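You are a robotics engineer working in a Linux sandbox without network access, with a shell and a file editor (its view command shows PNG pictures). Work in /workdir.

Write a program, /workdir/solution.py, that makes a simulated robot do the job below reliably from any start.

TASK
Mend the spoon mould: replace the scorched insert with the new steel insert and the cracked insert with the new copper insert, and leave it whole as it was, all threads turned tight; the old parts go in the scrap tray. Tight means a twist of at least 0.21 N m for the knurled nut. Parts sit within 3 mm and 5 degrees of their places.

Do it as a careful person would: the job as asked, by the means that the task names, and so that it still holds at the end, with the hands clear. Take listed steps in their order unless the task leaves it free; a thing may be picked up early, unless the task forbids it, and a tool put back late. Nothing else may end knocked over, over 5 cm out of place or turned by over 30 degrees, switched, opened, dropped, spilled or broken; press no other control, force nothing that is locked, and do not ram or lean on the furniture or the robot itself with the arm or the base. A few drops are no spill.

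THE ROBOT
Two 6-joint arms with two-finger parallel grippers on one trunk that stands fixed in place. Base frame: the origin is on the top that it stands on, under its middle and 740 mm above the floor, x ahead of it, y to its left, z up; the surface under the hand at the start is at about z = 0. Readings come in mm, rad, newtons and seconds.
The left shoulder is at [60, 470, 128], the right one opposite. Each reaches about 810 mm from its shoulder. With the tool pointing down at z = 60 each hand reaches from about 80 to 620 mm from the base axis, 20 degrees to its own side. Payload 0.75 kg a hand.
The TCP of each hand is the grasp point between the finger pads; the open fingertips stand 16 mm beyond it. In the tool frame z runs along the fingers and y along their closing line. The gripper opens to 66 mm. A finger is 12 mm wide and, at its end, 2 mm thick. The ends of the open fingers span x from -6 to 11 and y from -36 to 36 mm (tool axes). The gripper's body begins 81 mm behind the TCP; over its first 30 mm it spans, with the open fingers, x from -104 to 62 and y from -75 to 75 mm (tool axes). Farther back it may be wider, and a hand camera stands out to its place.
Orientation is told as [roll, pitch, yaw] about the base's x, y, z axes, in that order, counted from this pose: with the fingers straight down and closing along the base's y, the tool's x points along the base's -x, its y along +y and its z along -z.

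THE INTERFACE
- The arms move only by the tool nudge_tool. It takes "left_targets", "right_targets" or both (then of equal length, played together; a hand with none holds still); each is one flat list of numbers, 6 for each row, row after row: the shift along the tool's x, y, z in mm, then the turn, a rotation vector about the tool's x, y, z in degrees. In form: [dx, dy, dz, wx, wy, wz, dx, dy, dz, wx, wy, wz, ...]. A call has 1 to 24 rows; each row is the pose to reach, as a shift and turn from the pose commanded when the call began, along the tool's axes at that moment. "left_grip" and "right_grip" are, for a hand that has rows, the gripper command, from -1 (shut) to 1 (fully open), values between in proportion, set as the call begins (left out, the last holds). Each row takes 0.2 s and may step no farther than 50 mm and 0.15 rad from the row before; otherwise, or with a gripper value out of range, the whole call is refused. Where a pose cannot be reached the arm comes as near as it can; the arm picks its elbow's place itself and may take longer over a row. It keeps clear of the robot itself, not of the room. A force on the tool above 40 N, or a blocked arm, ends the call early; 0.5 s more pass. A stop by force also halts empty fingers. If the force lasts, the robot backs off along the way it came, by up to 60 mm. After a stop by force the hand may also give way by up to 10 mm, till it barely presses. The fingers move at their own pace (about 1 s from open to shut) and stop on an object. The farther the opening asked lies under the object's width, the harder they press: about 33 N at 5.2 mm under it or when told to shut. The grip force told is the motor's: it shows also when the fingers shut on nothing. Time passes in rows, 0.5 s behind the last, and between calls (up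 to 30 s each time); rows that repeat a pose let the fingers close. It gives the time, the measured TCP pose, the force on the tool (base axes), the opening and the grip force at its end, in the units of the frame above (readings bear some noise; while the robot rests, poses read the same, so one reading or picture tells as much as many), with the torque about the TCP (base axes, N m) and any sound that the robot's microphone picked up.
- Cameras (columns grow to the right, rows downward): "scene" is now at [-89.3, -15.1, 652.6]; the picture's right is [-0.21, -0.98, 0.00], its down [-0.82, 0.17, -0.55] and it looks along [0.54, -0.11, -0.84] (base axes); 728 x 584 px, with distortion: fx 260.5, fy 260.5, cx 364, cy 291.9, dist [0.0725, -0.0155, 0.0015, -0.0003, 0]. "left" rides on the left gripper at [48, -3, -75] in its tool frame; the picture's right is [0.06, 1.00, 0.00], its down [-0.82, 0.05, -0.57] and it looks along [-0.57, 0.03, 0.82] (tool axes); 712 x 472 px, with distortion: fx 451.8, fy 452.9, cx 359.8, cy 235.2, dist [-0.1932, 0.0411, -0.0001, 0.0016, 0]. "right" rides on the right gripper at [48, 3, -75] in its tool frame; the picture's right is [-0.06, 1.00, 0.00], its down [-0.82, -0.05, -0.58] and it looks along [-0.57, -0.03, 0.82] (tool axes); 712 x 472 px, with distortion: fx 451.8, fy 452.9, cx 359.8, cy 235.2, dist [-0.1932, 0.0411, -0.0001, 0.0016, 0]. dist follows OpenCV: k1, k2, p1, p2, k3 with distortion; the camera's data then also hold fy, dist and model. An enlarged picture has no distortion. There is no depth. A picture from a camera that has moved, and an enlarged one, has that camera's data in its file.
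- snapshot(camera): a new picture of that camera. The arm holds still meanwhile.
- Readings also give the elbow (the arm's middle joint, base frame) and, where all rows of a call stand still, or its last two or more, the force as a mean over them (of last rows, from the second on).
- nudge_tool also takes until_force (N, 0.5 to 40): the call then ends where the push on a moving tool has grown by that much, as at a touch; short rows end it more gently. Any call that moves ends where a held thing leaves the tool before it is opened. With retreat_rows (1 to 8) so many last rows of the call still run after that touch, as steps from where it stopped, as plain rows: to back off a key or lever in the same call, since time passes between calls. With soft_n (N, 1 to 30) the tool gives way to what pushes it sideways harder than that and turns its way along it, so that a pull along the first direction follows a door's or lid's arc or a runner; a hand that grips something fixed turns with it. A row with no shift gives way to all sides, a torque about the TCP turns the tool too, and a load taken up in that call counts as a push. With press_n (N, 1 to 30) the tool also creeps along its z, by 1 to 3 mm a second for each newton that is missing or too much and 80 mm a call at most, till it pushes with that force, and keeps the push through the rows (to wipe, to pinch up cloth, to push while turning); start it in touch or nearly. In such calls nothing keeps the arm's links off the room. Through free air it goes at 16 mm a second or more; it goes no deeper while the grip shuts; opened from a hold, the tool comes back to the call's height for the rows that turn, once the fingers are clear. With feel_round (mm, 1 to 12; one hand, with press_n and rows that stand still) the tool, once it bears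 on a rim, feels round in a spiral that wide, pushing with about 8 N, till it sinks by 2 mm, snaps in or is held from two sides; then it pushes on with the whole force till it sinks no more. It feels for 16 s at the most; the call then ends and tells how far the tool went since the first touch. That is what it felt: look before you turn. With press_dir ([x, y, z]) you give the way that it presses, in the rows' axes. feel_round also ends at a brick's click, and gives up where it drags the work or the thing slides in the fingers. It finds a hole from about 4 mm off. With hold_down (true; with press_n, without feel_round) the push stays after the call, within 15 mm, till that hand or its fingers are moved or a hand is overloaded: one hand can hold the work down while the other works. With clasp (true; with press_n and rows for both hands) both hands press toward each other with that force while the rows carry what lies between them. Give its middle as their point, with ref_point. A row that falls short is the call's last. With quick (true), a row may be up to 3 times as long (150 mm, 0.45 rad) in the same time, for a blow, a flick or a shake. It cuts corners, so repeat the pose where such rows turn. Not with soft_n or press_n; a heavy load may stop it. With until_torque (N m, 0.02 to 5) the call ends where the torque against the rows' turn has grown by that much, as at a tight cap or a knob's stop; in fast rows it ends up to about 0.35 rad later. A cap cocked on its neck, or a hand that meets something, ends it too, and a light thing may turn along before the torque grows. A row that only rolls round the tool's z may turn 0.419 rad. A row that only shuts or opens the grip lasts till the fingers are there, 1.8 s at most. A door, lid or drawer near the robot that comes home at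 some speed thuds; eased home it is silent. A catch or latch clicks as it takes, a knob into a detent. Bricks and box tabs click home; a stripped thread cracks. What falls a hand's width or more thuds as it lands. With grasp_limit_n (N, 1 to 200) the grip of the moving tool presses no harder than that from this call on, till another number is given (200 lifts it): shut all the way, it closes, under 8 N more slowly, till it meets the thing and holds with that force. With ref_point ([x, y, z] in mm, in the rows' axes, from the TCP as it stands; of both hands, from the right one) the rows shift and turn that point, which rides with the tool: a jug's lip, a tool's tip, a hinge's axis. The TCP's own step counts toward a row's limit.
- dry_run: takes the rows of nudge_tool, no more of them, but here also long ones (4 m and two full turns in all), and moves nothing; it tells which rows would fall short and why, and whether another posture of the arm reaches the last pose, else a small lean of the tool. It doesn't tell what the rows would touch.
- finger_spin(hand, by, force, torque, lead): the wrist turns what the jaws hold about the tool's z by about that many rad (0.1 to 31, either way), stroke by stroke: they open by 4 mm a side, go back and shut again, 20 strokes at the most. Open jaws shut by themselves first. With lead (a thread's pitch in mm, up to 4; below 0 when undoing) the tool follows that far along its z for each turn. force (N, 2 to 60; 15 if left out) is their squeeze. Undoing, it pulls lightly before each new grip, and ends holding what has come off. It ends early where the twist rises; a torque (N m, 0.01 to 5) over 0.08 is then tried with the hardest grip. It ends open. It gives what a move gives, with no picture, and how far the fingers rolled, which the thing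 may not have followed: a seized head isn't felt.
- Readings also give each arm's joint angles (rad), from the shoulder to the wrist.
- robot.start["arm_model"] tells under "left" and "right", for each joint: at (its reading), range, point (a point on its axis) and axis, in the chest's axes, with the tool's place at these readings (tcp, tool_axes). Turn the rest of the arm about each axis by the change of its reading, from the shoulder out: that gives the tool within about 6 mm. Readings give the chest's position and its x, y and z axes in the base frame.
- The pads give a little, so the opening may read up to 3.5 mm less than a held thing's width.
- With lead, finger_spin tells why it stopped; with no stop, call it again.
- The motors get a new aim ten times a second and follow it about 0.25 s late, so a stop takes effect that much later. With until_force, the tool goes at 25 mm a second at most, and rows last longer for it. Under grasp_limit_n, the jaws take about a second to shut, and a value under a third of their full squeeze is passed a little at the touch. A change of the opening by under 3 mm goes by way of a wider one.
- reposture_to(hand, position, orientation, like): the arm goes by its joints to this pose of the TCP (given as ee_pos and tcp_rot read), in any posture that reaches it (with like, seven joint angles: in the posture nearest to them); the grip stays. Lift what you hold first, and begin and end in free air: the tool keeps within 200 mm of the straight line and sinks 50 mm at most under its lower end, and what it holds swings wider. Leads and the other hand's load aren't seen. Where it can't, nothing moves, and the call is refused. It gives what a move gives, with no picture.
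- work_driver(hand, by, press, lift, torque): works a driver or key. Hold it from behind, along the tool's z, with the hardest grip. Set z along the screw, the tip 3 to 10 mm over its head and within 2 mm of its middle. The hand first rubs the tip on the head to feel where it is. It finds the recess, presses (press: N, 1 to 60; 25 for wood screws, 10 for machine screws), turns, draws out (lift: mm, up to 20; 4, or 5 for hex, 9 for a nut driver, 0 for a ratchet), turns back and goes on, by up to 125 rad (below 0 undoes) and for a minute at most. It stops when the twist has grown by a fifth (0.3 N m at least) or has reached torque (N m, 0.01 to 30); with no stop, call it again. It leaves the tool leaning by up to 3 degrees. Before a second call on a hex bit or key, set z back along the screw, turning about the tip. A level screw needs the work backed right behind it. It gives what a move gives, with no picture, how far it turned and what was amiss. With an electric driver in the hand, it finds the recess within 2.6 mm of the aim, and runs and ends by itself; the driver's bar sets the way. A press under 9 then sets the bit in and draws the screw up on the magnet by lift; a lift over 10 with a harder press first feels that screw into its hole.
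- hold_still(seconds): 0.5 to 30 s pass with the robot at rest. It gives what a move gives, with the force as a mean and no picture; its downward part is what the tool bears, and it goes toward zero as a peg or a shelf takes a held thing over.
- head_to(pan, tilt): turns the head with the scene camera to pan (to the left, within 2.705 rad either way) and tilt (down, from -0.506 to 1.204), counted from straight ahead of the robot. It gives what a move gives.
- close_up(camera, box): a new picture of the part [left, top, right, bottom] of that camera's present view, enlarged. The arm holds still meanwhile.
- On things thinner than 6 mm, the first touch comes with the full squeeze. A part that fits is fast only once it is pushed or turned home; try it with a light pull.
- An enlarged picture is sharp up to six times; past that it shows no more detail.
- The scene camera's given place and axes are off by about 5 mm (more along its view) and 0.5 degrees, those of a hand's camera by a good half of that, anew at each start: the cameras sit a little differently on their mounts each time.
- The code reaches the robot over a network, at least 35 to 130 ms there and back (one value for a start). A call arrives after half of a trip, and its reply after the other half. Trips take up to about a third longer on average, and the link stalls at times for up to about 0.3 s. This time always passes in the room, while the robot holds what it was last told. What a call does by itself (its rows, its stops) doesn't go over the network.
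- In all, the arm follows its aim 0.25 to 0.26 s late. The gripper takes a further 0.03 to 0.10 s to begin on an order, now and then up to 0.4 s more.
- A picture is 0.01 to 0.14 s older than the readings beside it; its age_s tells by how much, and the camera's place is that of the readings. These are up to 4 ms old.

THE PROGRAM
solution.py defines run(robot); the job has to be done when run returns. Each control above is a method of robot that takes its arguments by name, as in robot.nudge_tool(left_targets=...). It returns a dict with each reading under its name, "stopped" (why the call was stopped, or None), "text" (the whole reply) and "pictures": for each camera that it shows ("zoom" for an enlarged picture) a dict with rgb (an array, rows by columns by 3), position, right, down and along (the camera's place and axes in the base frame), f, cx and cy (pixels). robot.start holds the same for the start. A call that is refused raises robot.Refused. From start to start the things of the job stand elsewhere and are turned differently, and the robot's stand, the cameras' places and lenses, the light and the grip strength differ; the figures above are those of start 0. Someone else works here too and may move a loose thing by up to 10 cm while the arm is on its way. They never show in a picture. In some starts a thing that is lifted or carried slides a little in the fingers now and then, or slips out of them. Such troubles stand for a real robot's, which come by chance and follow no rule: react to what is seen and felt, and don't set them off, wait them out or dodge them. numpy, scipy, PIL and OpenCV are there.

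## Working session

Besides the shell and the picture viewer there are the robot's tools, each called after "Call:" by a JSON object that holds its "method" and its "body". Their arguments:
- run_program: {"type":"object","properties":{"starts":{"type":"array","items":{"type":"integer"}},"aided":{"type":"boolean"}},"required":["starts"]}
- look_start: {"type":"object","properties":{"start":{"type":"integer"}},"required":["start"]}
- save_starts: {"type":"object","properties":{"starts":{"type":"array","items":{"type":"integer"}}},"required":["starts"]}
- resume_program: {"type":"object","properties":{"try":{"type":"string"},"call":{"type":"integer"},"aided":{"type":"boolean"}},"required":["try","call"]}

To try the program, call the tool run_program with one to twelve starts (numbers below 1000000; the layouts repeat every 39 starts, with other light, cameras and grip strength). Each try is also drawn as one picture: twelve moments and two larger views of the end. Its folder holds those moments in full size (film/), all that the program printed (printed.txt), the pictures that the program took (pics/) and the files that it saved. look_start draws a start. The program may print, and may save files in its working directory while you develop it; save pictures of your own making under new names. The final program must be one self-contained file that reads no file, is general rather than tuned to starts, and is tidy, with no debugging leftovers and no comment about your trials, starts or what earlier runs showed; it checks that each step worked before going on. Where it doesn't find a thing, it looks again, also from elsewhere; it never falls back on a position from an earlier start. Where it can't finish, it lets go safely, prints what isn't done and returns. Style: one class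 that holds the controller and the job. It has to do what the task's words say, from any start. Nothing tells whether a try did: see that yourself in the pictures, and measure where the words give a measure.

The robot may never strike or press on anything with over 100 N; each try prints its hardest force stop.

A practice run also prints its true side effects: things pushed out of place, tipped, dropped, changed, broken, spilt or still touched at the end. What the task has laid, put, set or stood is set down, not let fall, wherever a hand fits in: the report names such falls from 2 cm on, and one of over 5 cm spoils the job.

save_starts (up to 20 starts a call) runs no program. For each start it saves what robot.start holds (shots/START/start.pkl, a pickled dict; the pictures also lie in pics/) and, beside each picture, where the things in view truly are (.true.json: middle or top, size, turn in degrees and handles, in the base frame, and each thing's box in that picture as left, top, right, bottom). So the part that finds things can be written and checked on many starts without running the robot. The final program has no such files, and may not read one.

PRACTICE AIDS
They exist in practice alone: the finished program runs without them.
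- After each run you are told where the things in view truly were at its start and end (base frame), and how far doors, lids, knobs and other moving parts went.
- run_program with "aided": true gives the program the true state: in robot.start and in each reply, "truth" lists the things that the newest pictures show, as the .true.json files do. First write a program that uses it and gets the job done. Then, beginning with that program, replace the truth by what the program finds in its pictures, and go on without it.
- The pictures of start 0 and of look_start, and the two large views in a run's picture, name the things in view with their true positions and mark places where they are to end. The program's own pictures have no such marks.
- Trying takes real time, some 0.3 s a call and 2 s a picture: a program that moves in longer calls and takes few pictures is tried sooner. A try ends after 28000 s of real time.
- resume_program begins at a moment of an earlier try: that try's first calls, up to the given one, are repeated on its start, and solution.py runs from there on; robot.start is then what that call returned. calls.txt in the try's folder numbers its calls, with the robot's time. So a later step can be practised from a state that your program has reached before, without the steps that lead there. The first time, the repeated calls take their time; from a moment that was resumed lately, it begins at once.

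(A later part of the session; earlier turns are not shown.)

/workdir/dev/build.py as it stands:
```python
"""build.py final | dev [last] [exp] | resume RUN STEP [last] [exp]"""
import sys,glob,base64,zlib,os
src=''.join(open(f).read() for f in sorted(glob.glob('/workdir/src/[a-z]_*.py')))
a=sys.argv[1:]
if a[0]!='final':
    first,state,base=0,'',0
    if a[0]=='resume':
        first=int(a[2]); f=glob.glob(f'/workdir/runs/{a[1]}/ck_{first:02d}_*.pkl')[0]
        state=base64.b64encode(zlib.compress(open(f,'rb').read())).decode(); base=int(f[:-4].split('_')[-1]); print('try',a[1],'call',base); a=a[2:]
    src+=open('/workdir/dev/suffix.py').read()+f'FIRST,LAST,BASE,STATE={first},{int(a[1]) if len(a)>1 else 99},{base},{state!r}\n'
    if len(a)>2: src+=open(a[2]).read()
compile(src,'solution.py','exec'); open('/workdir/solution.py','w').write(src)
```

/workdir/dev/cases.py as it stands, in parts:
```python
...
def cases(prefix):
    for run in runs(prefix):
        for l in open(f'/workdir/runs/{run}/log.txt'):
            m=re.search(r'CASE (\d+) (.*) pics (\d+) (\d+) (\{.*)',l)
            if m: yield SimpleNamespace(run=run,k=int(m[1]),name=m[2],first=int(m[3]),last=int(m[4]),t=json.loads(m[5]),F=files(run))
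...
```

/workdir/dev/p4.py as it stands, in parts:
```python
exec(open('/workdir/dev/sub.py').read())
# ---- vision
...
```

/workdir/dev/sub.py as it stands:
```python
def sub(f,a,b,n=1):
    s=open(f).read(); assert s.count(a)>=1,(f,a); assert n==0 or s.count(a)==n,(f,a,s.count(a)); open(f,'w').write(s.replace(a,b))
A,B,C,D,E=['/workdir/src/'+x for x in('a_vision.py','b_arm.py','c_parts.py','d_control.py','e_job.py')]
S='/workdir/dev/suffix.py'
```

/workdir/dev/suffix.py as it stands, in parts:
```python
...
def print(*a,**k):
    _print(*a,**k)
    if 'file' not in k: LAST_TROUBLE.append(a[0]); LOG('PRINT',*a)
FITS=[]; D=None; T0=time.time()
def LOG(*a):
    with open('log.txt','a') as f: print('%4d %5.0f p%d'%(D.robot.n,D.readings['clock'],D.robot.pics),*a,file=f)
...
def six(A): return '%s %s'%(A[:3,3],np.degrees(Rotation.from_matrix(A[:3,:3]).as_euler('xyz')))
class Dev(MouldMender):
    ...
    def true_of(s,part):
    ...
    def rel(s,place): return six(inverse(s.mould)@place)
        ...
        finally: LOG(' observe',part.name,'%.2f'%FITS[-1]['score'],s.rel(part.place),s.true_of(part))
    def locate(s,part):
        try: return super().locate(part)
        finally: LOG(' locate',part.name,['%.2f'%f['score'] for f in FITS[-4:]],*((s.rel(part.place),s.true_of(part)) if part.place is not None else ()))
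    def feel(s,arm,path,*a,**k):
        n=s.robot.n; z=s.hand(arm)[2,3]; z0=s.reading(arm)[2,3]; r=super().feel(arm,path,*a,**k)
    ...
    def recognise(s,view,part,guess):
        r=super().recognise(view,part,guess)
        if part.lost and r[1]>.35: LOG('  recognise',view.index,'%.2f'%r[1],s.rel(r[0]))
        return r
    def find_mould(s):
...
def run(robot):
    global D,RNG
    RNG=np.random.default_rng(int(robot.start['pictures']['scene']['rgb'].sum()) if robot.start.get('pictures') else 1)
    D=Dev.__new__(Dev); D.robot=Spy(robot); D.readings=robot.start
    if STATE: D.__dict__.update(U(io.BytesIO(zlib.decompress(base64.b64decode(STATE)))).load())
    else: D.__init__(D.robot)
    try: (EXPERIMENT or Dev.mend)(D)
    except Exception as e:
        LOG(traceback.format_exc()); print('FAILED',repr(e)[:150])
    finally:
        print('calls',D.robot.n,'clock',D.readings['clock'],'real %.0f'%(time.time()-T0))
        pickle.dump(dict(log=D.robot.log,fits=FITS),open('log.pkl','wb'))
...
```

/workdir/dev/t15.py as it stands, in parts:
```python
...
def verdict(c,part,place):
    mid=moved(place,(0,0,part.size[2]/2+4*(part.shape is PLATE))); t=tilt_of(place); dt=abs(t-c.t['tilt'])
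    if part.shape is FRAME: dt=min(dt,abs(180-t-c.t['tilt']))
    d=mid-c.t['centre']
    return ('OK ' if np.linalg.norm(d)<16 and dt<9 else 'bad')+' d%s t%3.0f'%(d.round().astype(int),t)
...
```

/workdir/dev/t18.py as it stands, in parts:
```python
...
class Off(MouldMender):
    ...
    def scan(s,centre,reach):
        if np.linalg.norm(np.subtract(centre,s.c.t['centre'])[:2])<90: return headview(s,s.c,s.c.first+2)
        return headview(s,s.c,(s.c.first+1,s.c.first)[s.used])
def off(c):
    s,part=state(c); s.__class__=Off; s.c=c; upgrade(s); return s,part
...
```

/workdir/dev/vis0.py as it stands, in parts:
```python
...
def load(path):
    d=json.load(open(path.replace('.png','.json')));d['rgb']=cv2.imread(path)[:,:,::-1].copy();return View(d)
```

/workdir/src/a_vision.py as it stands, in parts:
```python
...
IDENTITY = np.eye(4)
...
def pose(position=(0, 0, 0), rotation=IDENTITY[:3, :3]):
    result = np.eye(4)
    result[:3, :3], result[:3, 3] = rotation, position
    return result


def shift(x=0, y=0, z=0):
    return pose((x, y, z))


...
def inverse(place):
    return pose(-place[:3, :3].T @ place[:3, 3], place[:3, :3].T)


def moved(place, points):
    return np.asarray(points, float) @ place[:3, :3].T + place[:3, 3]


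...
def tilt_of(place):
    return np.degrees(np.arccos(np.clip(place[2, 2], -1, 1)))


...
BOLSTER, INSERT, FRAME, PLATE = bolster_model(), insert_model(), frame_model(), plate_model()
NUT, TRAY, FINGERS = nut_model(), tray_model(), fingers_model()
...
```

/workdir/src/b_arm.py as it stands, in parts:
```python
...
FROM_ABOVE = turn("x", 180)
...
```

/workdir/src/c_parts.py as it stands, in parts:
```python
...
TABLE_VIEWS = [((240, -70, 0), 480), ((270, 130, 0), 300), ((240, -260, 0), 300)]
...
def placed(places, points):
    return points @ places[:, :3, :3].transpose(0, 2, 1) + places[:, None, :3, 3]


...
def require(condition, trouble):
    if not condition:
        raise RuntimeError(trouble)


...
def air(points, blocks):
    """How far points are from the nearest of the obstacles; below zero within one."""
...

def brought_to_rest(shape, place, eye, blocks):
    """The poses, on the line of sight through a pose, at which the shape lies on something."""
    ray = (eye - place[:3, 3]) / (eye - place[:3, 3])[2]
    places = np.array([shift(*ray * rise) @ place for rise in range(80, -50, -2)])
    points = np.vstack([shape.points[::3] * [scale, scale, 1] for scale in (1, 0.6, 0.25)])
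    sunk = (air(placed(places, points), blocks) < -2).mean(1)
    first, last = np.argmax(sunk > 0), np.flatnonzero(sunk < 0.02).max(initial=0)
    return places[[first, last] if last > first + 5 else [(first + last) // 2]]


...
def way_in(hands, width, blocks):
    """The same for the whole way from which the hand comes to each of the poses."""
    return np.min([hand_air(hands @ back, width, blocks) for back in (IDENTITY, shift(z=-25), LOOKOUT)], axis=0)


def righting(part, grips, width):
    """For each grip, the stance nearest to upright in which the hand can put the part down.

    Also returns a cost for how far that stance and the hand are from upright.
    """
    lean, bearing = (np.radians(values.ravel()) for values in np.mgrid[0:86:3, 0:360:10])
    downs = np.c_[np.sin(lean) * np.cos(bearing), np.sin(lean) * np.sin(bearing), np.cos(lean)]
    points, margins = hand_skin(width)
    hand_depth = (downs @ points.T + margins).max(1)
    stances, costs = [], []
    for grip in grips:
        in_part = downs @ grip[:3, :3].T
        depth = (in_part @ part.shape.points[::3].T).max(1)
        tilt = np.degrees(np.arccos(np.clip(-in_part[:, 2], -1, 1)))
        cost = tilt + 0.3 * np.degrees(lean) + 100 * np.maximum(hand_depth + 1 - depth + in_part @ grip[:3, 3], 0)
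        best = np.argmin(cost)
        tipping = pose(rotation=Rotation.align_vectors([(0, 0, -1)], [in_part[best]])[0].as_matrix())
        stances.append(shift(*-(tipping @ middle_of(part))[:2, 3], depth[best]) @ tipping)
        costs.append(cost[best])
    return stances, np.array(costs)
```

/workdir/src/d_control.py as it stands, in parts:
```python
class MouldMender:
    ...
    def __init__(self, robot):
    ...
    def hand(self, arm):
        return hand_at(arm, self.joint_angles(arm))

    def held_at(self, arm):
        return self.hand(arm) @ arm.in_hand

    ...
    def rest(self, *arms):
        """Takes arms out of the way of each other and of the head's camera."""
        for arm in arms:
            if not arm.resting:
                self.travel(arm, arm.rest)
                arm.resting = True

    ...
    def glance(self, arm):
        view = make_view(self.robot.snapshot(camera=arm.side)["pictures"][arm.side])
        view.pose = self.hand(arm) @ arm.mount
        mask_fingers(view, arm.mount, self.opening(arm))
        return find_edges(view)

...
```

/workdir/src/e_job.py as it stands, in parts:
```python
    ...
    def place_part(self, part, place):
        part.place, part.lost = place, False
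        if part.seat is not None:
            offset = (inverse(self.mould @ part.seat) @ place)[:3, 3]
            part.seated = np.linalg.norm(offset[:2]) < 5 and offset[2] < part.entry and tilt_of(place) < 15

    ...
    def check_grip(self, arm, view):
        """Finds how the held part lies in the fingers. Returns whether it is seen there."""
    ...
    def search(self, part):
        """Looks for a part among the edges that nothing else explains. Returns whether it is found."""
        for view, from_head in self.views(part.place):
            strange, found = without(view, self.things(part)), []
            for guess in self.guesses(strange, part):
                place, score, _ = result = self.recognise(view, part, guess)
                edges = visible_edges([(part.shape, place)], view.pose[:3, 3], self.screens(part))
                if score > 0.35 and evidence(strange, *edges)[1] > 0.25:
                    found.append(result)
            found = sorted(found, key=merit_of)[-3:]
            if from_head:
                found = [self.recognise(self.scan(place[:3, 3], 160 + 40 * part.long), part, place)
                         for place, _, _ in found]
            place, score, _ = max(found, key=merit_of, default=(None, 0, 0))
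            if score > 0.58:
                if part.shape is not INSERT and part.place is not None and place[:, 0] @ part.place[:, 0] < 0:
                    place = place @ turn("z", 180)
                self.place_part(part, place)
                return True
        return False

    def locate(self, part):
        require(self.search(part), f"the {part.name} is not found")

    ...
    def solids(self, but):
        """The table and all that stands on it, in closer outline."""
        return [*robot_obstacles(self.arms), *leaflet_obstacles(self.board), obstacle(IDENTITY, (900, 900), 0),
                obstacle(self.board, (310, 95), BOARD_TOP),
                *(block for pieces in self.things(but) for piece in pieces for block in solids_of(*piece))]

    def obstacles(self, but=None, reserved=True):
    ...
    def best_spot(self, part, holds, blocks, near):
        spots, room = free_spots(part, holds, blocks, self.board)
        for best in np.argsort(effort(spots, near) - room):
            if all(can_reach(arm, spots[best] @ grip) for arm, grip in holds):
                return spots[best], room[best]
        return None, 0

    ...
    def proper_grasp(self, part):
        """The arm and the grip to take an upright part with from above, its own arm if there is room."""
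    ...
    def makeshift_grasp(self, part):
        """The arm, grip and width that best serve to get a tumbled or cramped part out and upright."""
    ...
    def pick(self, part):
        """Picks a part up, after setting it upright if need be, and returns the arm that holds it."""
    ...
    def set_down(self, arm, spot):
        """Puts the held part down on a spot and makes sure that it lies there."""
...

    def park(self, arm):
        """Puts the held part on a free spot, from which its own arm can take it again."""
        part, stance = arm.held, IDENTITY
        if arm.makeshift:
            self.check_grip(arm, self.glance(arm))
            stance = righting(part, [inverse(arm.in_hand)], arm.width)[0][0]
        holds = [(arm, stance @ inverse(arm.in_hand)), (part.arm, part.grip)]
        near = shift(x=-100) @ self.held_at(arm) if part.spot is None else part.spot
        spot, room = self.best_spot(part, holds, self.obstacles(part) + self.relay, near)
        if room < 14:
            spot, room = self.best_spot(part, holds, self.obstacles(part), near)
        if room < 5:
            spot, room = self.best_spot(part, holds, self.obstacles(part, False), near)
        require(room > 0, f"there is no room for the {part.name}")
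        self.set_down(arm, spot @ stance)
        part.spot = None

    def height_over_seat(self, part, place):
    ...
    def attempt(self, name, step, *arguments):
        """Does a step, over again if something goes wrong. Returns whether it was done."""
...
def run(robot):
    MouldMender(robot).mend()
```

View /workdir/dev/m.png

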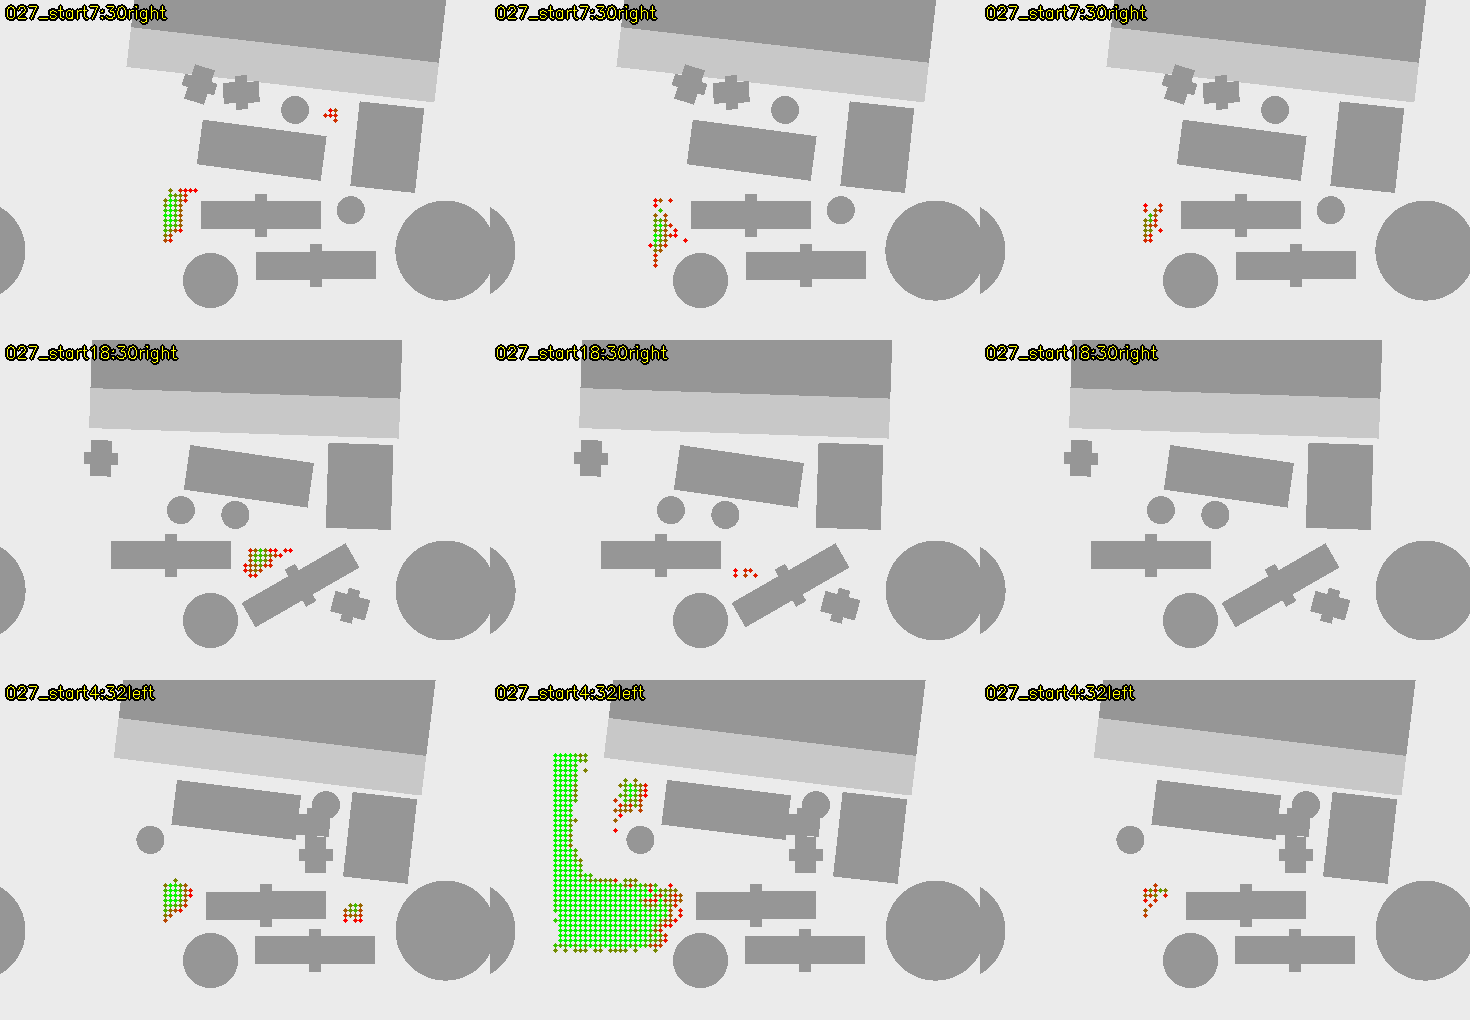

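```bash
cd /workdir; cat > dev/p5.py <<'EOF'
exec(open('/workdir/dev/sub.py').read())
sub(C,'''def brought_to_rest(shape, place, eye, blocks):
    """The poses, on the line of sight through a pose, at which the shape lies on something."""
    ray = (eye - place[:3, 3]) / (eye - place[:3, 3])[2]
    places = np.array([shift(*ray * rise) @ place for rise in range(80, -50, -2)])
    points = np.vstack([shape.points[::3] * [scale, scale, 1] for scale in (1, 0.6, 0.25)])
    sunk = (air(placed(places, points), blocks) < -2).mean(1)
    first, last = np.argmax(sunk > 0), np.flatnonzero(sunk < 0.02).max(initial=0)
    return places[[first, last] if last > first + 5 else [(first + last) // 2]]
''','''def along_sight(shape, place, eye, rises, blocks):
    """A pose, raised along the line of sight by each of the rises, and the air round the shape there."""
    ray = (eye - place[:3, 3]) / (eye - place[:3, 3])[2]
    places = np.array([shift(*ray * rise) @ place for rise in rises])
    points = np.vstack([shape.points[::3] * [scale, scale, 1] for scale in (1, 0.6, 0.25)])
    return places, air(placed(places, points), blocks)


def resting_poses(shape, place, eye, blocks):
    """The poses on the line of sight through a pose at which the shape may lie on something."""
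    places, room = along_sight(shape, place, eye, range(80, -50, -2), blocks)
    sunk = (room < -2).mean(1)
    first, last = np.argmax(sunk > 0), np.flatnonzero(sunk < 0.02).max(initial=0)
    return places[[first, last] if last > first + 5 else [(first + last) // 2]]


def grounded(shape, place, eye, blocks):
    """A measured pose, with its distance from the eye corrected so that it neither floats nor sinks."""
    rises = np.arange(-12, 13)
    places, room = along_sight(shape, place, eye, rises, blocks)
    return places[np.argmin(np.abs(room.min(1)) + 0.3 * np.abs(rises))]
''')
sub(E,'brought_to_rest(','resting_poses(')
sub(E,'''                self.place_part(part, place)
                return True''','''                self.place_part(part, grounded(part.shape, place, view.pose[:3, 3], self.solids(part)))
                return True''')
sub(C,'def righting(part, grips, width):','def righting(part, grips, width, most_lean=85):')
sub(C,'np.mgrid[0:86:3, 0:360:10]','np.mgrid[0:most_lean:3, 0:360:10]')
sub(E,'''    def park(self, arm):
        """Puts the held part on a free spot, from which its own arm can take it again."""
        part, stance = arm.held, IDENTITY
        if arm.makeshift:
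            self.check_grip(arm, self.glance(arm))
            stance = righting(part, [inverse(arm.in_hand)], arm.width)[0][0]
        holds = [(arm, stance @ inverse(arm.in_hand)), (part.arm, part.grip)]
        near = shift(x=-100) @ self.held_at(arm) if part.spot is None else part.spot
        spot, room = self.best_spot(part, holds, self.obstacles(part) + self.relay, near)
        if room < 14:
            spot, room = self.best_spot(part, holds, self.obstacles(part), near)
        if room < 5:
            spot, room = self.best_spot(part, holds, self.obstacles(part, False), near)
        require(room > 0, f"there is no room for the {part.name}")
        self.set_down(arm, spot @ stance)
        part.spot = None
''','''    def parking_terms(self, arm):
        """Stances, further holds, obstacles and least room for putting the held part down, best first."""
        part = arm.held
        own, present = [(part.arm, part.grip)], self.obstacles(part, reserved=False)
        if not arm.makeshift:
            return [(IDENTITY, own, self.obstacles(part) + self.relay, 14),
                    (IDENTITY, own, self.obstacles(part), 5), (IDENTITY, own, present, 0)]
        stances = [righting(part, [inverse(arm.in_hand)], arm.width, lean)[0][0] for lean in (85, 46, 22)]
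        return [(stance, holds, present, least) for stance in stances for holds, least in ((own, 14), ([], 3))]

    def parking_pose(self, arm):
        part = arm.held
        near = shift(x=-100) @ self.held_at(arm) if part.spot is None else part.spot
        for stance, holds, blocks, least in self.parking_terms(arm):
            spot, room = self.best_spot(part, [(arm, stance @ inverse(arm.in_hand)), *holds], blocks, near)
            if room > least:
                return spot @ stance
        raise RuntimeError(f"there is no room for the {part.name}")

    def park(self, arm):
        """Puts the held part on a free spot, as upright as it can and within reach of its own arm."""
        part = arm.held
        if arm.makeshift:
            self.check_grip(arm, self.glance(arm))
        self.set_down(arm, self.parking_pose(arm))
        part.spot = None
''')
EOF
python dev/p5.py
cat > dev/t20.py <<'EOF'
exec(open('/workdir/dev/t18.py').read().split("if __name__=='__main__' and sys.argv[0].endswith('t18.py')")[0])
for n,c in enumerate([c for p in sys.argv[1].split(',') for c in cases(p)]):
    if n%int(sys.argv[3])!=int(sys.argv[2]): continue
    f=f'/tmp/found_{c.run}_{c.k}.pkl'
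    if not os.path.exists(f): continue
    s,part=off(c); t0=time.time(); pl=pickle.load(open(f,'rb')); s.place_part(part,pl)
    if verdict(c,part,part.place)[:2]!='OK' and c.run!='027_start7': continue
    s.place_part(part,grounded(part.shape,pl,s.head.pose[:3,3],s.solids(part)))
    out=['dz %.0f'%(moved(part.place,(0,0,part.size[2]/2+4*(part.shape is PLATE)))[2]-c.t['centre'][2])]
    for it in range(5):
        g=s.proper_grasp(part)
        if g: out.append('PROPER '+g[0].side[0]); break
        g=s.makeshift_grasp(part)
        if not g: out.append('NONE'); break
        arm,grip,w=g; hand=part.place@grip
        arm.held,arm.in_hand,arm.makeshift,arm.width=part,inverse(grip),True,w; s.held_at=lambda a:part.place
        try: st=s.parking_pose(arm)
        except RuntimeError as e: out.append(str(e)); break
        arm.held=None
        out.append('%s w%d lean%.0f air%.1f -> t%.0f l%.0f'%(arm.side[0],w,tilt_of(hand@FROM_ABOVE),way_in(hand[None],w,s.solids(part))[0],tilt_of(st),tilt_of(st@grip@FROM_ABOVE)))
        t=tilt_of(st); ax=np.cross([0,0,1],st[:3,2]); ax/=np.linalg.norm(ax)+1e-9
        if t>135: out.append('STILL UPSIDE'); break
        to=(0 if t<40 else 47 if t<65 else 90) if part.shape is NUT else 0 if t<60 else 104
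        R=pose(st[:3,3])@pose(rotation=Rotation.from_rotvec(ax*np.radians(to-t)).as_matrix())@pose(rotation=st[:3,:3])
        R[2,3]-=moved(R,part.shape.points)[:,2].min()-moved(st,part.shape.points)[:,2].min(); part.place=R
    print(c.run[4:],c.k,c.name[:7],c.t['tilt'],'%.0fs'%(time.time()-t0),' | '.join(out),flush=True)
EOF
(OMP_NUM_THREADS=1 timeout 550 python dev/t20.py 026,027 0 2 > /tmp/a0.txt 2>&1 &) ; OMP_NUM_THREADS=1 timeout 550 python dev/t20.py 026,027 1 2 > /tmp/a1.txt 2>&1; sleep 20; cat /tmp/a0.txt /tmp/a1.txt
```

```text
start0 30 left nu 168 8s dz -0 | r w29 lean24 air2.9 -> t93 l57 | r w29 lean30 air8.3 -> t3 l57 | PROPER r
start2 30 left nu 180 7s dz -1 | l w29 lean30 air2.6 -> t93 l57 | l w29 lean18 air3.7 -> t26 l54 | PROPER l
start5 30 left nu 47 3s dz 1 | l w29 lean37 air6.0 -> t1 l9 | PROPER r
start9 30 left nu 47 5s dz 1 | l w29 lean47 air6.6 -> t0 l0 | PROPER l
start13 30 left nu 180 8s dz 0 | l w29 lean29 air2.7 -> t93 l57 | l w29 lean20 air8.9 -> t16 l54 | PROPER l
start15 30 left nu 180 6s dz -0 | l w29 lean31 air2.8 -> t93 l57 | l w29 lean15 air4.4 -> t33 l57 | PROPER r
start1 30 scorche 18 1s dz 2 | r w42 lean18 air11.6 -> t0 l0 | PROPER r
start1 32 steel i 11 1s dz -0 | r w34 lean10 air5.0 -> t0 l0 | PROPER r
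start1 34 retaine 176 0s dz 6 | PROPER r
start3 30 scorche 105 3s dz -1 | r w23 lean17 air5.0 -> t34 l57 | l w42 lean50 air0.1 -> t2 l48 | PROPER r
start3 32 steel i 5 0s dz -0 | PROPER r
start3 34 retaine 13 0s dz 0 | PROPER r
start4 30 scorche 7 0s dz 8 | PROPER r
start4 32 steel i 180 2s dz 1 | l w42 lean21 air9.9 -> t76 l84 | l w42 lean54 air5.5 -> t14 l36 | PROPER r
start4 34 retaine 57 1s dz 1 | r w56 lean59 air5.1 -> t1 l21 | PROPER r
start7 30 scorche 105 3s dz 0 | r w23 lean25 air8.1 -> t36 l54 | l w34 lean10 air5.7 -> t1 l9 | PROPER r
start7 32 copper  6 0s dz 7 | PROPER r
start7 34 sprue p 0 0s dz -1 | PROPER r
start10 30 scorche 121 3s dz -1 | r w23 lean32 air9.5 -> t27 l63 | PROPER l
start10 32 steel i 19 1s dz -1 | r w34 lean20 air11.3 -> t0 l0 | PROPER r
start10 34 sprue p 6 0s dz -1 | PROPER r
start18 31 cracked 22 1s dz -4 | r w34 lean2 air17.2 -> t1 l21 | PROPER r
start18 33 copper  6 0s dz -0 | PROPER r
start0 31 right n 90 4s dz 0 | r w29 lean30 air7.8 -> t3 l57 | PROPER r
start2 31 right n 90 7s dz 0 | r w29 lean10 air5.8 -> t44 l36 | r w29 lean3 air11.7 -> t14 l36 | PROPER r
start5 31 right n 180 8s dz -1 | r w29 lean30 air2.3 -> t93 l57 | r w29 lean30 air3.7 -> t3 l57 | PROPER r
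start9 31 right n 180 9s dz -1 | r w29 lean29 air2.4 -> t93 l57 | r w29 lean50 air5.4 -> t4 l36 | PROPER r
start15 31 right n 180 8s dz 1 | r w29 lean32 air4.2 -> t93 l57 | r w29 lean20 air8.9 -> t13 l57 | PROPER r
start1 31 cracked 12 0s dz 2 | PROPER r
start3 31 cracked 105 1s dz 0 | r w23 lean24 air1.8 -> t34 l57 | PROPER r
start3 33 copper  34 1s dz 1 | r w34 lean35 air5.0 -> t0 l0 | PROPER r
start3 35 sprue p 8 0s dz -2 | PROPER r
start4 31 cracked 21 1s dz 1 | r w34 lean20 air7.7 -> t0 l0 | PROPER r
start4 33 copper  6 0s dz 7 | PROPER r
start4 35 sprue p 162 2s dz 1 | r w56 lean36 air1.8 -> t66 l84 | r w56 lean14 air3.2 -> t18 l72 | PROPER r
start7 31 steel i 23 6s dz -0 | r w42 lean14 air7.2 -> t1 l9 | l w34 lean20 air4.8 -> t1 l21 | l w34 lean10 air8.9 -> t1 l9 | PROPER l
start7 33 retaine 5 0s dz 1 | PROPER r
start7 35 sprue p 18 2s dz -1 | l w56 lean16 air1.0 -> t0 l0 | PROPER l
start10 33 retaine 53 1s dz 0 | r w16 lean52 air4.6 -> t21 l69 | PROPER r
start18 30 scorche 110 2s dz -1 | r w23 lean22 air9.0 -> t29 l63 | r w34 lean10 air2.3 -> t1 l9 | PROPER r
start18 32 steel i 6 0s dz 7 | PROPER r
start18 34 retaine 11 0s dz 4 | PROPER r
```

```bash
cd /workdir; cat > dev/p6.py <<'EOF'
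exec(open('/workdir/dev/sub.py').read())
sub(E,'''                self.place_part(part, grounded(part.shape, place, view.pose[:3, 3], self.solids(part)))
''','''                self.place_part(part, place)
                if not part.seated:
                    part.place = grounded(part.shape, place, view.pose[:3, 3], self.solids(part))
''')
sub(S,'''    def locate(s,part):
        try: return super().locate(part)
        finally: LOG(' locate',part.name,['%.2f'%f['score'] for f in FITS[-4:]],*((s.rel(part.place),s.true_of(part)) if part.place is not None else ()))
''','''    def search(s,part):
        r=None; n=s.robot.pics; t=time.process_time()
        try: r=super().search(part); return r
        finally: LOG(' SEARCH',part.name,r,'pics',s.robot.pics-n,'cpu %.0f'%(time.process_time()-t),*((s.rel(part.place),'t%.0f'%tilt_of(part.place),s.true_of(part)) if part.place is not None else ()))
    def take(s,part,arm,grip,width=None):
        LOG(' TAKE',part.name,arm.side,'makeshift %s lean %.0f air %.1f'%(width,tilt_of(part.place@grip@FROM_ABOVE),way_in((part.place@grip)[None],width,s.solids(part))[0]) if width else 'proper','tilt %.0f'%tilt_of(part.place),six(grip))
        return super().take(part,arm,grip,width)
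    def set_down(s,arm,spot):
        LOG(' PUT',arm.held.name,arm.side,spot[:3,3],'tilt %.0f lean %.0f'%(tilt_of(spot),tilt_of(spot@inverse(arm.in_hand)@FROM_ABOVE)))
        return super().set_down(arm,spot)
''')
sub(S,"""        if part.lost and r[1]>.35: LOG('  recognise',view.index,'%.2f'%r[1],s.rel(r[0]))
""","""        if r[1]>.5 or not part.lost: LOG('  recognise',part.name,view.index,'%.2f %.0f'%r[1:],s.rel(r[0]))
""")
sub(S,"""    else: D.__init__(D.robot)
""","""    else: D.__init__(D.robot)
    if not hasattr(D,'chance'):
        D.chance=np.random.default_rng(0)
        for a in D.arms: a.width,a.makeshift=(a.held.width if a.held else 0),False
        for b in D.relay: b.bottom=-np.inf
""")
EOF
python dev/p6.py
cat > dev/right.py <<'EOF'
def EXPERIMENT(s):
    lost=[p for p in s.parts if p.lost][-1:]
    part=[p for p in s.parts if p.name==NAME][0]
    part.lost,part.seated=True,False
    s.attempt('righting',lambda: s.park(s.pick(part)))
    s.rest(*s.arms); s.scan(*TABLE_VIEWS[0]); LOG('END',s.true_of(part))
NAME='left nut'
EOF
python dev/build.py resume 026_start2 30 99 dev/right.py
```

```text
try 026_start2 call 90
```

Call:
{"method": "resume_program", "body": {"try": "026_start2", "call": 90, "aided": true}}

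```text
start 2: the program ran to its end; ended at 308 s after 105 calls; force stops 0; side effects: none; picture: runs/028_start2/film.png
truly, at the start (base frame, mm): mould bolster middle [284.0, -46.0, 45.0], turned -89.0 degrees; steel insert middle [132.0, 20.0, 11.0], turned -67.0 degrees; copper insert middle [317.0, 275.0, 15.0], turned -147.0 degrees; retainer frame middle [284.0, -46.0, 43.0], turned -89.0 degrees; sprue plate middle [284.0, -46.0, 63.0], turned -89.0 degrees; knurled nut middle [283.0, 56.0, 75.0], turned -89.0 degrees; knurled nut middle [286.0, -148.0, 75.0], turned -89.0 degrees; mould scrap top [299.0, -301.0, 10.0], turned -86.0 degrees; service board middle [281.0, -66.0, 3.0], turned -86.0 degrees; blue t-shirt middle [331.0, -651.0, 22.0], its own corners (two of the hem, then the upper outer ends) [[490.0, -760.0, 40.0], [221.0, -751.0, 34.0], [174.0, -628.0, 20.0], [469.0, -605.0, 36.0]], the middle of its top edge [296.0, -526.0, 44.0], 23% lying open; laundry basket middle [335.0, -650.0, 25.0], turned -90.0 degrees; scrap tray middle [299.0, -301.0, 21.0], turned -86.0 degrees; mould leaflet middle [556.0, -152.0, 133.0], turned -86.0 degrees; yellow spoon case middle [488.0, 360.0, 10.0], turned -174.0 degrees; red spoon case middle [367.0, 400.0, 10.0], turned 178.0 degrees
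truly, at the end (base frame, mm): mould bolster middle [284.0, -46.0, 45.0], turned -89.0 degrees; steel insert middle [132.0, 20.0, 11.0], turned -67.0 degrees; copper insert middle [317.0, 275.0, 15.0], turned -147.0 degrees; retainer frame middle [284.0, -46.0, 43.0], turned -89.0 degrees; sprue plate middle [284.0, -46.0, 63.0], turned -89.0 degrees; knurled nut middle [16.0, 176.0, 9.0], turned 66.0 degrees; knurled nut middle [286.0, -148.0, 75.0], turned -89.0 degrees; mould scrap top [299.0, -300.0, 10.0], turned -86.0 degrees; red spoon case middle [367.0, 400.0, 10.0], turned 178.0 degrees; scrap tray middle [299.0, -300.0, 21.0], turned -86.0 degrees; yellow spoon case middle [488.0, 360.0, 10.0], turned -174.0 degrees; blue t-shirt middle [331.0, -651.0, 22.0], its own corners (two of the hem, then the upper outer ends) [[490.0, -760.0, 40.0], [221.0, -751.0, 34.0], [174.0, -628.0, 20.0], [469.0, -605.0, 36.0]], the middle of its top edge [296.0, -526.0, 44.0], 23% lying open; laundry basket middle [335.0, -650.0, 25.0], turned -90.0 degrees; green spoon case middle [627.0, 460.0, 10.0], turned 172.0 degrees; mould leaflet middle [556.0, -152.0, 133.0], turned -86.0 degrees; service board middle [281.0, -66.0, 3.0], turned -86.0 degrees
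calls 105 clock 307.5 real 535
```

```bash
cd /workdir; grep -v "recognise\|settle\|travel" runs/028_start2/log.txt | cut -c1-230
```

```text
   0   150 p0 ===== 21 righting real 246
   4   150 p4  SEARCH left nut True pics 4 cpu 7 [-158.3  -73.5   16.8] [ 179.7    0.1  178.1] t180 TRUE [-158.3  -72.2    0. ] yaw -142 tilt 180
   4   150 p4  TAKE left nut left makeshift 29 lean 30 air 2.5 tilt 180 [ 2.3 -8.7 -0.6] [   0.   30.  105.]
   7   168 p5  observe left nut 0.79 [-154.3  -72.3   19. ] [-179.5   -1.1  178.1] TRUE [-158.3  -72.2    0. ] yaw -142 tilt 180
   9   170 p6  observe left nut 0.67 [-153.5  -72.8   19. ] [-179.2   -1.4  178.1] TRUE [-158.3  -72.2    0. ] yaw -142 tilt 180
  21   182 p6  feel True plan [  5.5  11.1  16.6  22.1  27.7  33.2] got [  5.7  11.2  17.3  22.5  27.9  33. ] F [-8 -7 -8 -8 -8 -8]
  21   182 p6  lift True 7 43.60938198372598 [  0.3   1.   36.1] sag [ -0.3 -18.6  -6.7   0.9  -1.7  -4.1]
  22   182 p7  grip ['0.72'] [-1.8 -0.1 21.9] [-151.1    7.5 -103. ] w 28.3 at [-153.7  -72.6   55.6] [-179.6   -1.2  177.8] TRUE [-158.3  -72.2   36. ] yaw -142 tilt 179
  22   182 p7  PUT left nut left [ 118.2  112.2   15.6] tilt 93 lean 57
  25   192 p8  grip ['0.57'] [-2.1  0.1 22.4] [-150.8    7.7 -102.9] w 28.3 at [-169.  -168.2   33.9] [ -93.4  -14.3 -164.9] TRUE [-171. -173.   10.] yaw -156 tilt 95
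  31   197 p8  feel False plan [ -2.8  -5.6  -8.3 -11.1 -13.9] got [-2.8 -6.2 -8.3 -9.3 -9.5] F [  3   4   4   7  12]
  40   209 p12  SEARCH left nut True pics 4 cpu 6 [-171.8 -164.7    8.3] [ -90.4   -0.7 -163.7] t90 TRUE [-169.  -171.1  -12. ] yaw -163 tilt 90
  40   209 p12  TAKE left nut left makeshift 29 lean 18 air 2.4 tilt 90 [  2.9 -10.8  13.5] [180.  80. -75.]
  43   224 p13  observe left nut 0.68 [-164.9 -165.8    5.6] [ -90.6   -0.7 -163.1] TRUE [-169.  -171.1  -12. ] yaw -163 tilt 90
  45   227 p14  observe left nut 0.68 [-164.5 -165.6    7.3] [ -88.7   -0.7 -163.8] TRUE [-169.  -171.1  -12. ] yaw -163 tilt 90
  62   242 p14  feel True plan [  5.6  11.3  16.9  22.5  28.1  33.8  39.4  45. ] got [  4.1   9.8  14.6  20.3  26.8  31.5  37.7  43.4] F [-8 -8 -9 -8 -8 -8 -8 -8]
  62   242 p14  lift True 10 46.45172687356546 [  0.8   1.1  46.5] sag [ -3.2 -20.   -2.2   2.   -4.8 -10. ]
  63   242 p15  grip ['0.55'] [-7.3  0.1 10.1] [-81.6  14.8 -87.7] w 28.6 at [-165.6 -165.5   54.6] [ -90.9   -0.9 -163.2] TRUE [-169.  -171.1   35. ] yaw -163 tilt 90
  63   242 p15  PUT left nut left [  42.8  152.8    4.1] tilt 28 lean 54
  66   251 p16  grip ['0.63'] [-5.6  0.1  8.6] [-81.4  14.8 -87.7] w 28.6 at [-213.8 -239.7   24.1] [ -27.4   -6.  -148.8] TRUE [-219.2 -237.2   12. ] yaw 144 tilt 29
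  71   255 p16  feel False plan [ -2.7  -5.5  -8.2 -10.9] got [-2.2 -5.6 -7.3 -7.4] F [  5   5   9  15]
  80   267 p20  SEARCH left nut True pics 4 cpu 6 [-222.7 -237.1   -5.5] [  -0.5    0.5 -146.4] t1 TRUE [-223.1 -235.1   -6. ] yaw 144 tilt 0
  80   267 p20  TAKE left nut left proper tilt 1 [  0.   0.  19.] [ 180.    0.    0.]
  82   277 p21  observe left nut 0.83 [-216.3 -238.5   -4.3] [   0.     1.2 -146.4] TRUE [-223.1 -235.1   -6. ] yaw 144 tilt 0
  84   280 p22  observe left nut 0.83 [-216.4 -238.4   -4.3] [  -0.3    0.8 -146.4] TRUE [-223.1 -235.1   -6. ] yaw 144 tilt 0
  92   288 p22  feel True plan [  5.5  11.   16.5] got [  4.7  10.2  16.6] F [-9 -9 -8]
  92   288 p22  lift True 4 19.95743626917045 [-1.5  0.9 18.4] sag [  2.3 -16.7  -3.2   1.7   0.4  -0.1]
  92   288 p22  PUT left nut left [  20.  160.    0.] tilt 0 lean 0
  94   294 p23  grip ['0.82'] [-0.3  0.  -0.1] [-0.1  0.1 -0.1] w 26.8 at [-221.5 -266.7   20.9] [   0.2    0.  -135.8] TRUE [-228.6 -263.    18. ] yaw 155 tilt 1
  99   298 p23  feel False plan [ -3.  -6.  -9. -12.] got [-3.7 -6.5 -8.2 -8.4] F [  6   6   9  21]
 103   302 p24  observe left nut 0.84 [-220.  -266.8   -3.8] [   0.1    1.1 -135.7] TRUE [-226.6 -264.1   -6. ] yaw 155 tilt 0
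 105   308 p25 END TRUE [-226.6 -264.1   -6. ] yaw 155 tilt 0
 105   308 p25 PRINT calls 105 clock 307.5 real 535
```

```bash
cd /workdir; cp -r src dev/src_029; python dev/build.py dev 99 dev/drop.py; tail -3 solution.py | cut -c1-100
```

```text
EXPERIMENT=None; DROP=0
FIRST,LAST,BASE,STATE=0,99,0,''
DROP=0.2
```

Call:
{"method": "run_program", "body": {"starts": [39,40,41,42,44,46,48,49,52,54,57,58], "aided": true}}

```text
start 39: the program ran to its end; ended at 608 s after 444 calls; force stops 0; side effects: none; picture: runs/029_start39/film.png
truly, at the start (base frame, mm): mould bolster middle [307.0, -136.0, 45.0], turned -80.0 degrees; steel insert middle [464.0, 136.0, 11.0], turned 76.0 degrees; copper insert middle [172.0, 106.0, 15.0], turned -114.0 degrees; retainer frame middle [307.0, -136.0, 43.0], turned -80.0 degrees; sprue plate middle [307.0, -136.0, 63.0], turned -80.0 degrees; knurled nut middle [290.0, -36.0, 75.0], turned -80.0 degrees; knurled nut middle [324.0, -237.0, 75.0], turned -80.0 degrees; mould scrap top [301.0, -399.0, 10.0], turned -89.0 degrees; red spoon case middle [367.0, 350.0, 10.0], turned 178.0 degrees; yellow spoon case middle [488.0, 310.0, 10.0], turned -174.0 degrees; green spoon case middle [627.0, 410.0, 10.0], turned 172.0 degrees; scrap tray middle [301.0, -399.0, 21.0], turned -89.0 degrees; mould leaflet middle [509.0, -171.0, 133.0], turned -90.0 degrees; service board middle [298.0, -164.0, 3.0], turned -89.0 degrees
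truly, at the end (base frame, mm): mould bolster middle [307.0, -136.0, 46.0], turned -80.0 degrees; steel insert middle [464.0, 136.0, 11.0], turned 76.0 degrees; copper insert middle [172.0, 106.0, 15.0], turned -113.0 degrees; retainer frame middle [43.0, -222.0, 8.0], turned -90.0 degrees; sprue plate middle [143.0, -180.0, 13.0], turned -91.0 degrees; knurled nut middle [245.0, 32.0, 15.0], turned 143.0 degrees; knurled nut middle [241.0, -271.0, 15.0], turned -103.0 degrees; scorched insert middle [268.0, -399.0, 21.0], turned -89.0 degrees; cracked insert middle [314.0, -179.0, 39.0], turned -81.0 degrees; mould scrap top [301.0, -399.0, 10.0], turned -89.0 degrees; scrap tray middle [301.0, -399.0, 21.0], turned -89.0 degrees; red spoon case middle [367.0, 350.0, 10.0], turned 178.0 degrees; yellow spoon case middle [488.0, 310.0, 10.0], turned -174.0 degrees; blue t-shirt middle [331.0, -701.0, 22.0], its own corners (two of the hem, then the upper outer ends) [[490.0, -810.0, 40.0], [221.0, -801.0, 34.0], [174.0, -678.0, 20.0], [469.0, -655.0, 36.0]], the middle of its top edge [296.0, -576.0, 44.0], 23% lying open; laundry basket middle [335.0, -700.0, 25.0], turned -90.0 degrees; service board middle [298.0, -164.0, 3.0], turned -89.0 degrees
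solution.py:326: RuntimeWarning: Mean of empty slice.
  return colour_mask(view, colour)[pixel_index(view, moved(place, grid))].mean()
  ret = ret.dtype.type(ret / rcount)
While taking off the retainer frame: dropped on purpose.
While scrapping the scorched insert: dropped on purpose.
While fitting the steel insert: the fingers can't get at the steel insert.
While fitting the steel insert: the fingers can't get at the steel insert.
While fitting the steel insert: the fingers can't get at the steel insert.
While fitting the steel insert: the fingers can't get at the steel insert.
While fitting the steel insert: the fingers can't get at the steel insert.
While fitting the steel insert: the fingers can't get at the steel insert.
Not done: fitting the steel insert, scrapping the cracked insert, fitting the copper insert, fitting the retainer frame, fitting the sprue plate, fitting the left nut, fitting the right nut, running the left nut down, running the right nut down, turning the right nut snug, tightening the left nut, tightening the right nut, the last check
calls 444 clock 586.0 real 1260

start 40: the program ran to its end; ended at 1185 s after 890 calls; force stops 0; side effects: none; picture: runs/029_start40/film.png
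truly, at the start (base frame, mm): mould bolster middle [294.0, -140.0, 45.0], turned -99.0 degrees; steel insert middle [214.0, 147.0, 17.0], turned 175.0 degrees; copper insert middle [255.0, 50.0, 17.0], turned -130.0 degrees; retainer frame middle [294.0, -140.0, 43.0], turned -99.0 degrees; sprue plate middle [294.0, -140.0, 63.0], turned -99.0 degrees; knurled nut middle [311.0, -40.0, 75.0], turned -99.0 degrees; knurled nut middle [278.0, -241.0, 75.0], turned -99.0 degrees; mould scrap top [289.0, -359.0, 10.0], turned -93.0 degrees; scrap tray middle [289.0, -359.0, 21.0], turned -93.0 degrees; red spoon case middle [367.0, 350.0, 10.0], turned 178.0 degrees; yellow spoon case middle [488.0, 310.0, 10.0], turned -174.0 degrees; mould leaflet middle [544.0, -265.0, 133.0], turned -86.0 degrees; green spoon case middle [627.0, 410.0, 10.0], turned 172.0 degrees; blue t-shirt middle [331.0, -700.0, 22.0], its own corners (two of the hem, then the upper outer ends) [[491.0, -810.0, 40.0], [221.0, -801.0, 34.0], [174.0, -678.0, 20.0], [469.0, -654.0, 36.0]], the middle of its top edge [297.0, -576.0, 44.0], 23% lying open; laundry basket middle [335.0, -700.0, 25.0], turned -90.0 degrees; service board middle [301.0, -124.0, 3.0], turned -93.0 degrees
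truly, at the end (base frame, mm): mould bolster middle [295.0, -140.0, 45.0], turned -99.0 degrees; steel insert middle [302.0, -97.0, 39.0], turned -99.0 degrees; copper insert middle [288.0, -182.0, 39.0], turned -100.0 degrees; retainer frame middle [295.0, -140.0, 43.0], turned -99.0 degrees; sprue plate middle [295.0, -140.0, 63.0], turned -99.0 degrees; knurled nut middle [311.0, -40.0, 75.0], turned -94.0 degrees; knurled nut middle [278.0, -241.0, 75.0], turned -111.0 degrees; scorched insert middle [255.0, -356.0, 21.0], turned -93.0 degrees; cracked insert middle [321.0, -360.0, 21.0], turned -93.0 degrees; mould scrap top [290.0, -359.0, 10.0], turned -93.0 degrees; scrap tray middle [290.0, -359.0, 21.0], turned -93.0 degrees; red spoon case middle [367.0, 350.0, 10.0], turned 178.0 degrees; yellow spoon case middle [488.0, 310.0, 10.0], turned -174.0 degrees; blue t-shirt middle [331.0, -700.0, 22.0], its own corners (two of the hem, then the upper outer ends) [[491.0, -810.0, 40.0], [221.0, -801.0, 34.0], [174.0, -678.0, 20.0], [469.0, -654.0, 36.0]], the middle of its top edge [297.0, -576.0, 44.0], 23% lying open; laundry basket middle [335.0, -700.0, 25.0], turned -90.0 degrees; mould leaflet middle [544.0, -265.0, 133.0], turned -86.0 degrees
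solution.py:326: RuntimeWarning: Mean of empty slice.
  return colour_mask(view, colour)[pixel_index(view, moved(place, grid))].mean()
  ret = ret.dtype.type(ret / rcount)
While fitting the right nut: dropped on purpose.
While fitting the right nut: dropped on purpose.
The mould is mended.
calls 890 clock 1183.3 real 1949

start 41: the program ran to its end; ended at 1586 s after 1223 calls; force stops 0; side effects: none; picture: runs/029_start41/film.png
truly, at the start (base frame, mm): mould bolster middle [284.0, -46.0, 45.0], turned -89.0 degrees; steel insert middle [132.0, 20.0, 11.0], turned -67.0 degrees; copper insert middle [317.0, 275.0, 15.0], turned -147.0 degrees; retainer frame middle [284.0, -46.0, 43.0], turned -89.0 degrees; sprue plate middle [284.0, -46.0, 63.0], turned -89.0 degrees; knurled nut middle [283.0, 56.0, 75.0], turned -89.0 degrees; knurled nut middle [286.0, -148.0, 75.0], turned -89.0 degrees; mould scrap top [299.0, -301.0, 10.0], turned -86.0 degrees; blue t-shirt middle [331.0, -651.0, 22.0], its own corners (two of the hem, then the upper outer ends) [[490.0, -760.0, 40.0], [221.0, -751.0, 34.0], [174.0, -628.0, 20.0], [469.0, -605.0, 36.0]], the middle of its top edge [296.0, -526.0, 44.0], 23% lying open; laundry basket middle [335.0, -650.0, 25.0], turned -90.0 degrees; scrap tray middle [299.0, -301.0, 21.0], turned -86.0 degrees; service board middle [281.0, -66.0, 3.0], turned -86.0 degrees; mould leaflet middle [556.0, -152.0, 133.0], turned -86.0 degrees; yellow spoon case middle [488.0, 360.0, 10.0], turned -174.0 degrees; red spoon case middle [367.0, 400.0, 10.0], turned 178.0 degrees
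truly, at the end (base frame, mm): mould bolster middle [284.0, -46.0, 45.0], turned -89.0 degrees; retainer frame middle [285.0, -46.0, 43.0], turned -89.0 degrees; sprue plate middle [284.0, -46.0, 63.0], turned -89.0 degrees; knurled nut middle [283.0, 56.0, 75.0], turned 71.0 degrees; knurled nut middle [286.0, -148.0, 75.0], turned 27.0 degrees; scorched insert middle [267.0, -303.0, 21.0], turned -86.0 degrees; cracked insert middle [330.0, -298.0, 21.0], turned -86.0 degrees; mould scrap top [299.0, -300.0, 10.0], turned -86.0 degrees; red spoon case middle [367.0, 400.0, 10.0], turned 178.0 degrees; scrap tray middle [299.0, -300.0, 21.0], turned -86.0 degrees; blue t-shirt middle [331.0, -651.0, 22.0], its own corners (two of the hem, then the upper outer ends) [[490.0, -760.0, 40.0], [221.0, -751.0, 34.0], [174.0, -628.0, 20.0], [469.0, -605.0, 36.0]], the middle of its top edge [296.0, -526.0, 44.0], 23% lying open; yellow spoon case middle [488.0, 360.0, 10.0], turned -174.0 degrees; laundry basket middle [335.0, -650.0, 25.0], turned -90.0 degrees; green spoon case middle [627.0, 460.0, 10.0], turned 172.0 degrees; mould leaflet middle [556.0, -152.0, 133.0], turned -86.0 degrees; service board middle [280.0, -66.0, 3.0], turned -86.0 degrees
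solution.py:326: RuntimeWarning: Mean of empty slice.
  return colour_mask(view, colour)[pixel_index(view, moved(place, grid))].mean()
  ret = ret.dtype.type(ret / rcount)
While fitting the steel insert: the steel insert is not where it was.
While fitting the steel insert: the steel insert is not where it was.
While fitting the steel insert: the fingers did not close on the steel insert.
While fitting the copper insert: dropped on purpose.
While fitting the right nut: dropped on purpose.
While tightening the right nut: the right nut is not tight.
The mould is mended.
calls 1223 clock 1584.2 real 2767

start 42: the program ran to its end; ended at 1422 s after 1015 calls; force stops 0; side effects: none; picture: runs/029_start42/film.png
truly, at the start (base frame, mm): mould bolster middle [317.0, -106.0, 45.0], turned -81.0 degrees; steel insert middle [194.0, -172.0, 16.0], turned 176.0 degrees; copper insert middle [300.0, 142.0, 17.0], turned 50.0 degrees; retainer frame middle [317.0, -106.0, 43.0], turned -81.0 degrees; sprue plate middle [317.0, -106.0, 63.0], turned -81.0 degrees; knurled nut middle [302.0, -5.0, 75.0], turned -81.0 degrees; knurled nut middle [332.0, -207.0, 75.0], turned -81.0 degrees; mould scrap top [324.0, -349.0, 10.0], turned 16.0 degrees; mould leaflet middle [544.0, -249.0, 133.0], turned -90.0 degrees; scrap tray middle [324.0, -349.0, 21.0], turned 16.0 degrees; service board middle [306.0, -158.0, 3.0], turned -91.0 degrees; red spoon case middle [367.0, 350.0, 10.0], turned 178.0 degrees; yellow spoon case middle [488.0, 310.0, 10.0], turned -174.0 degrees
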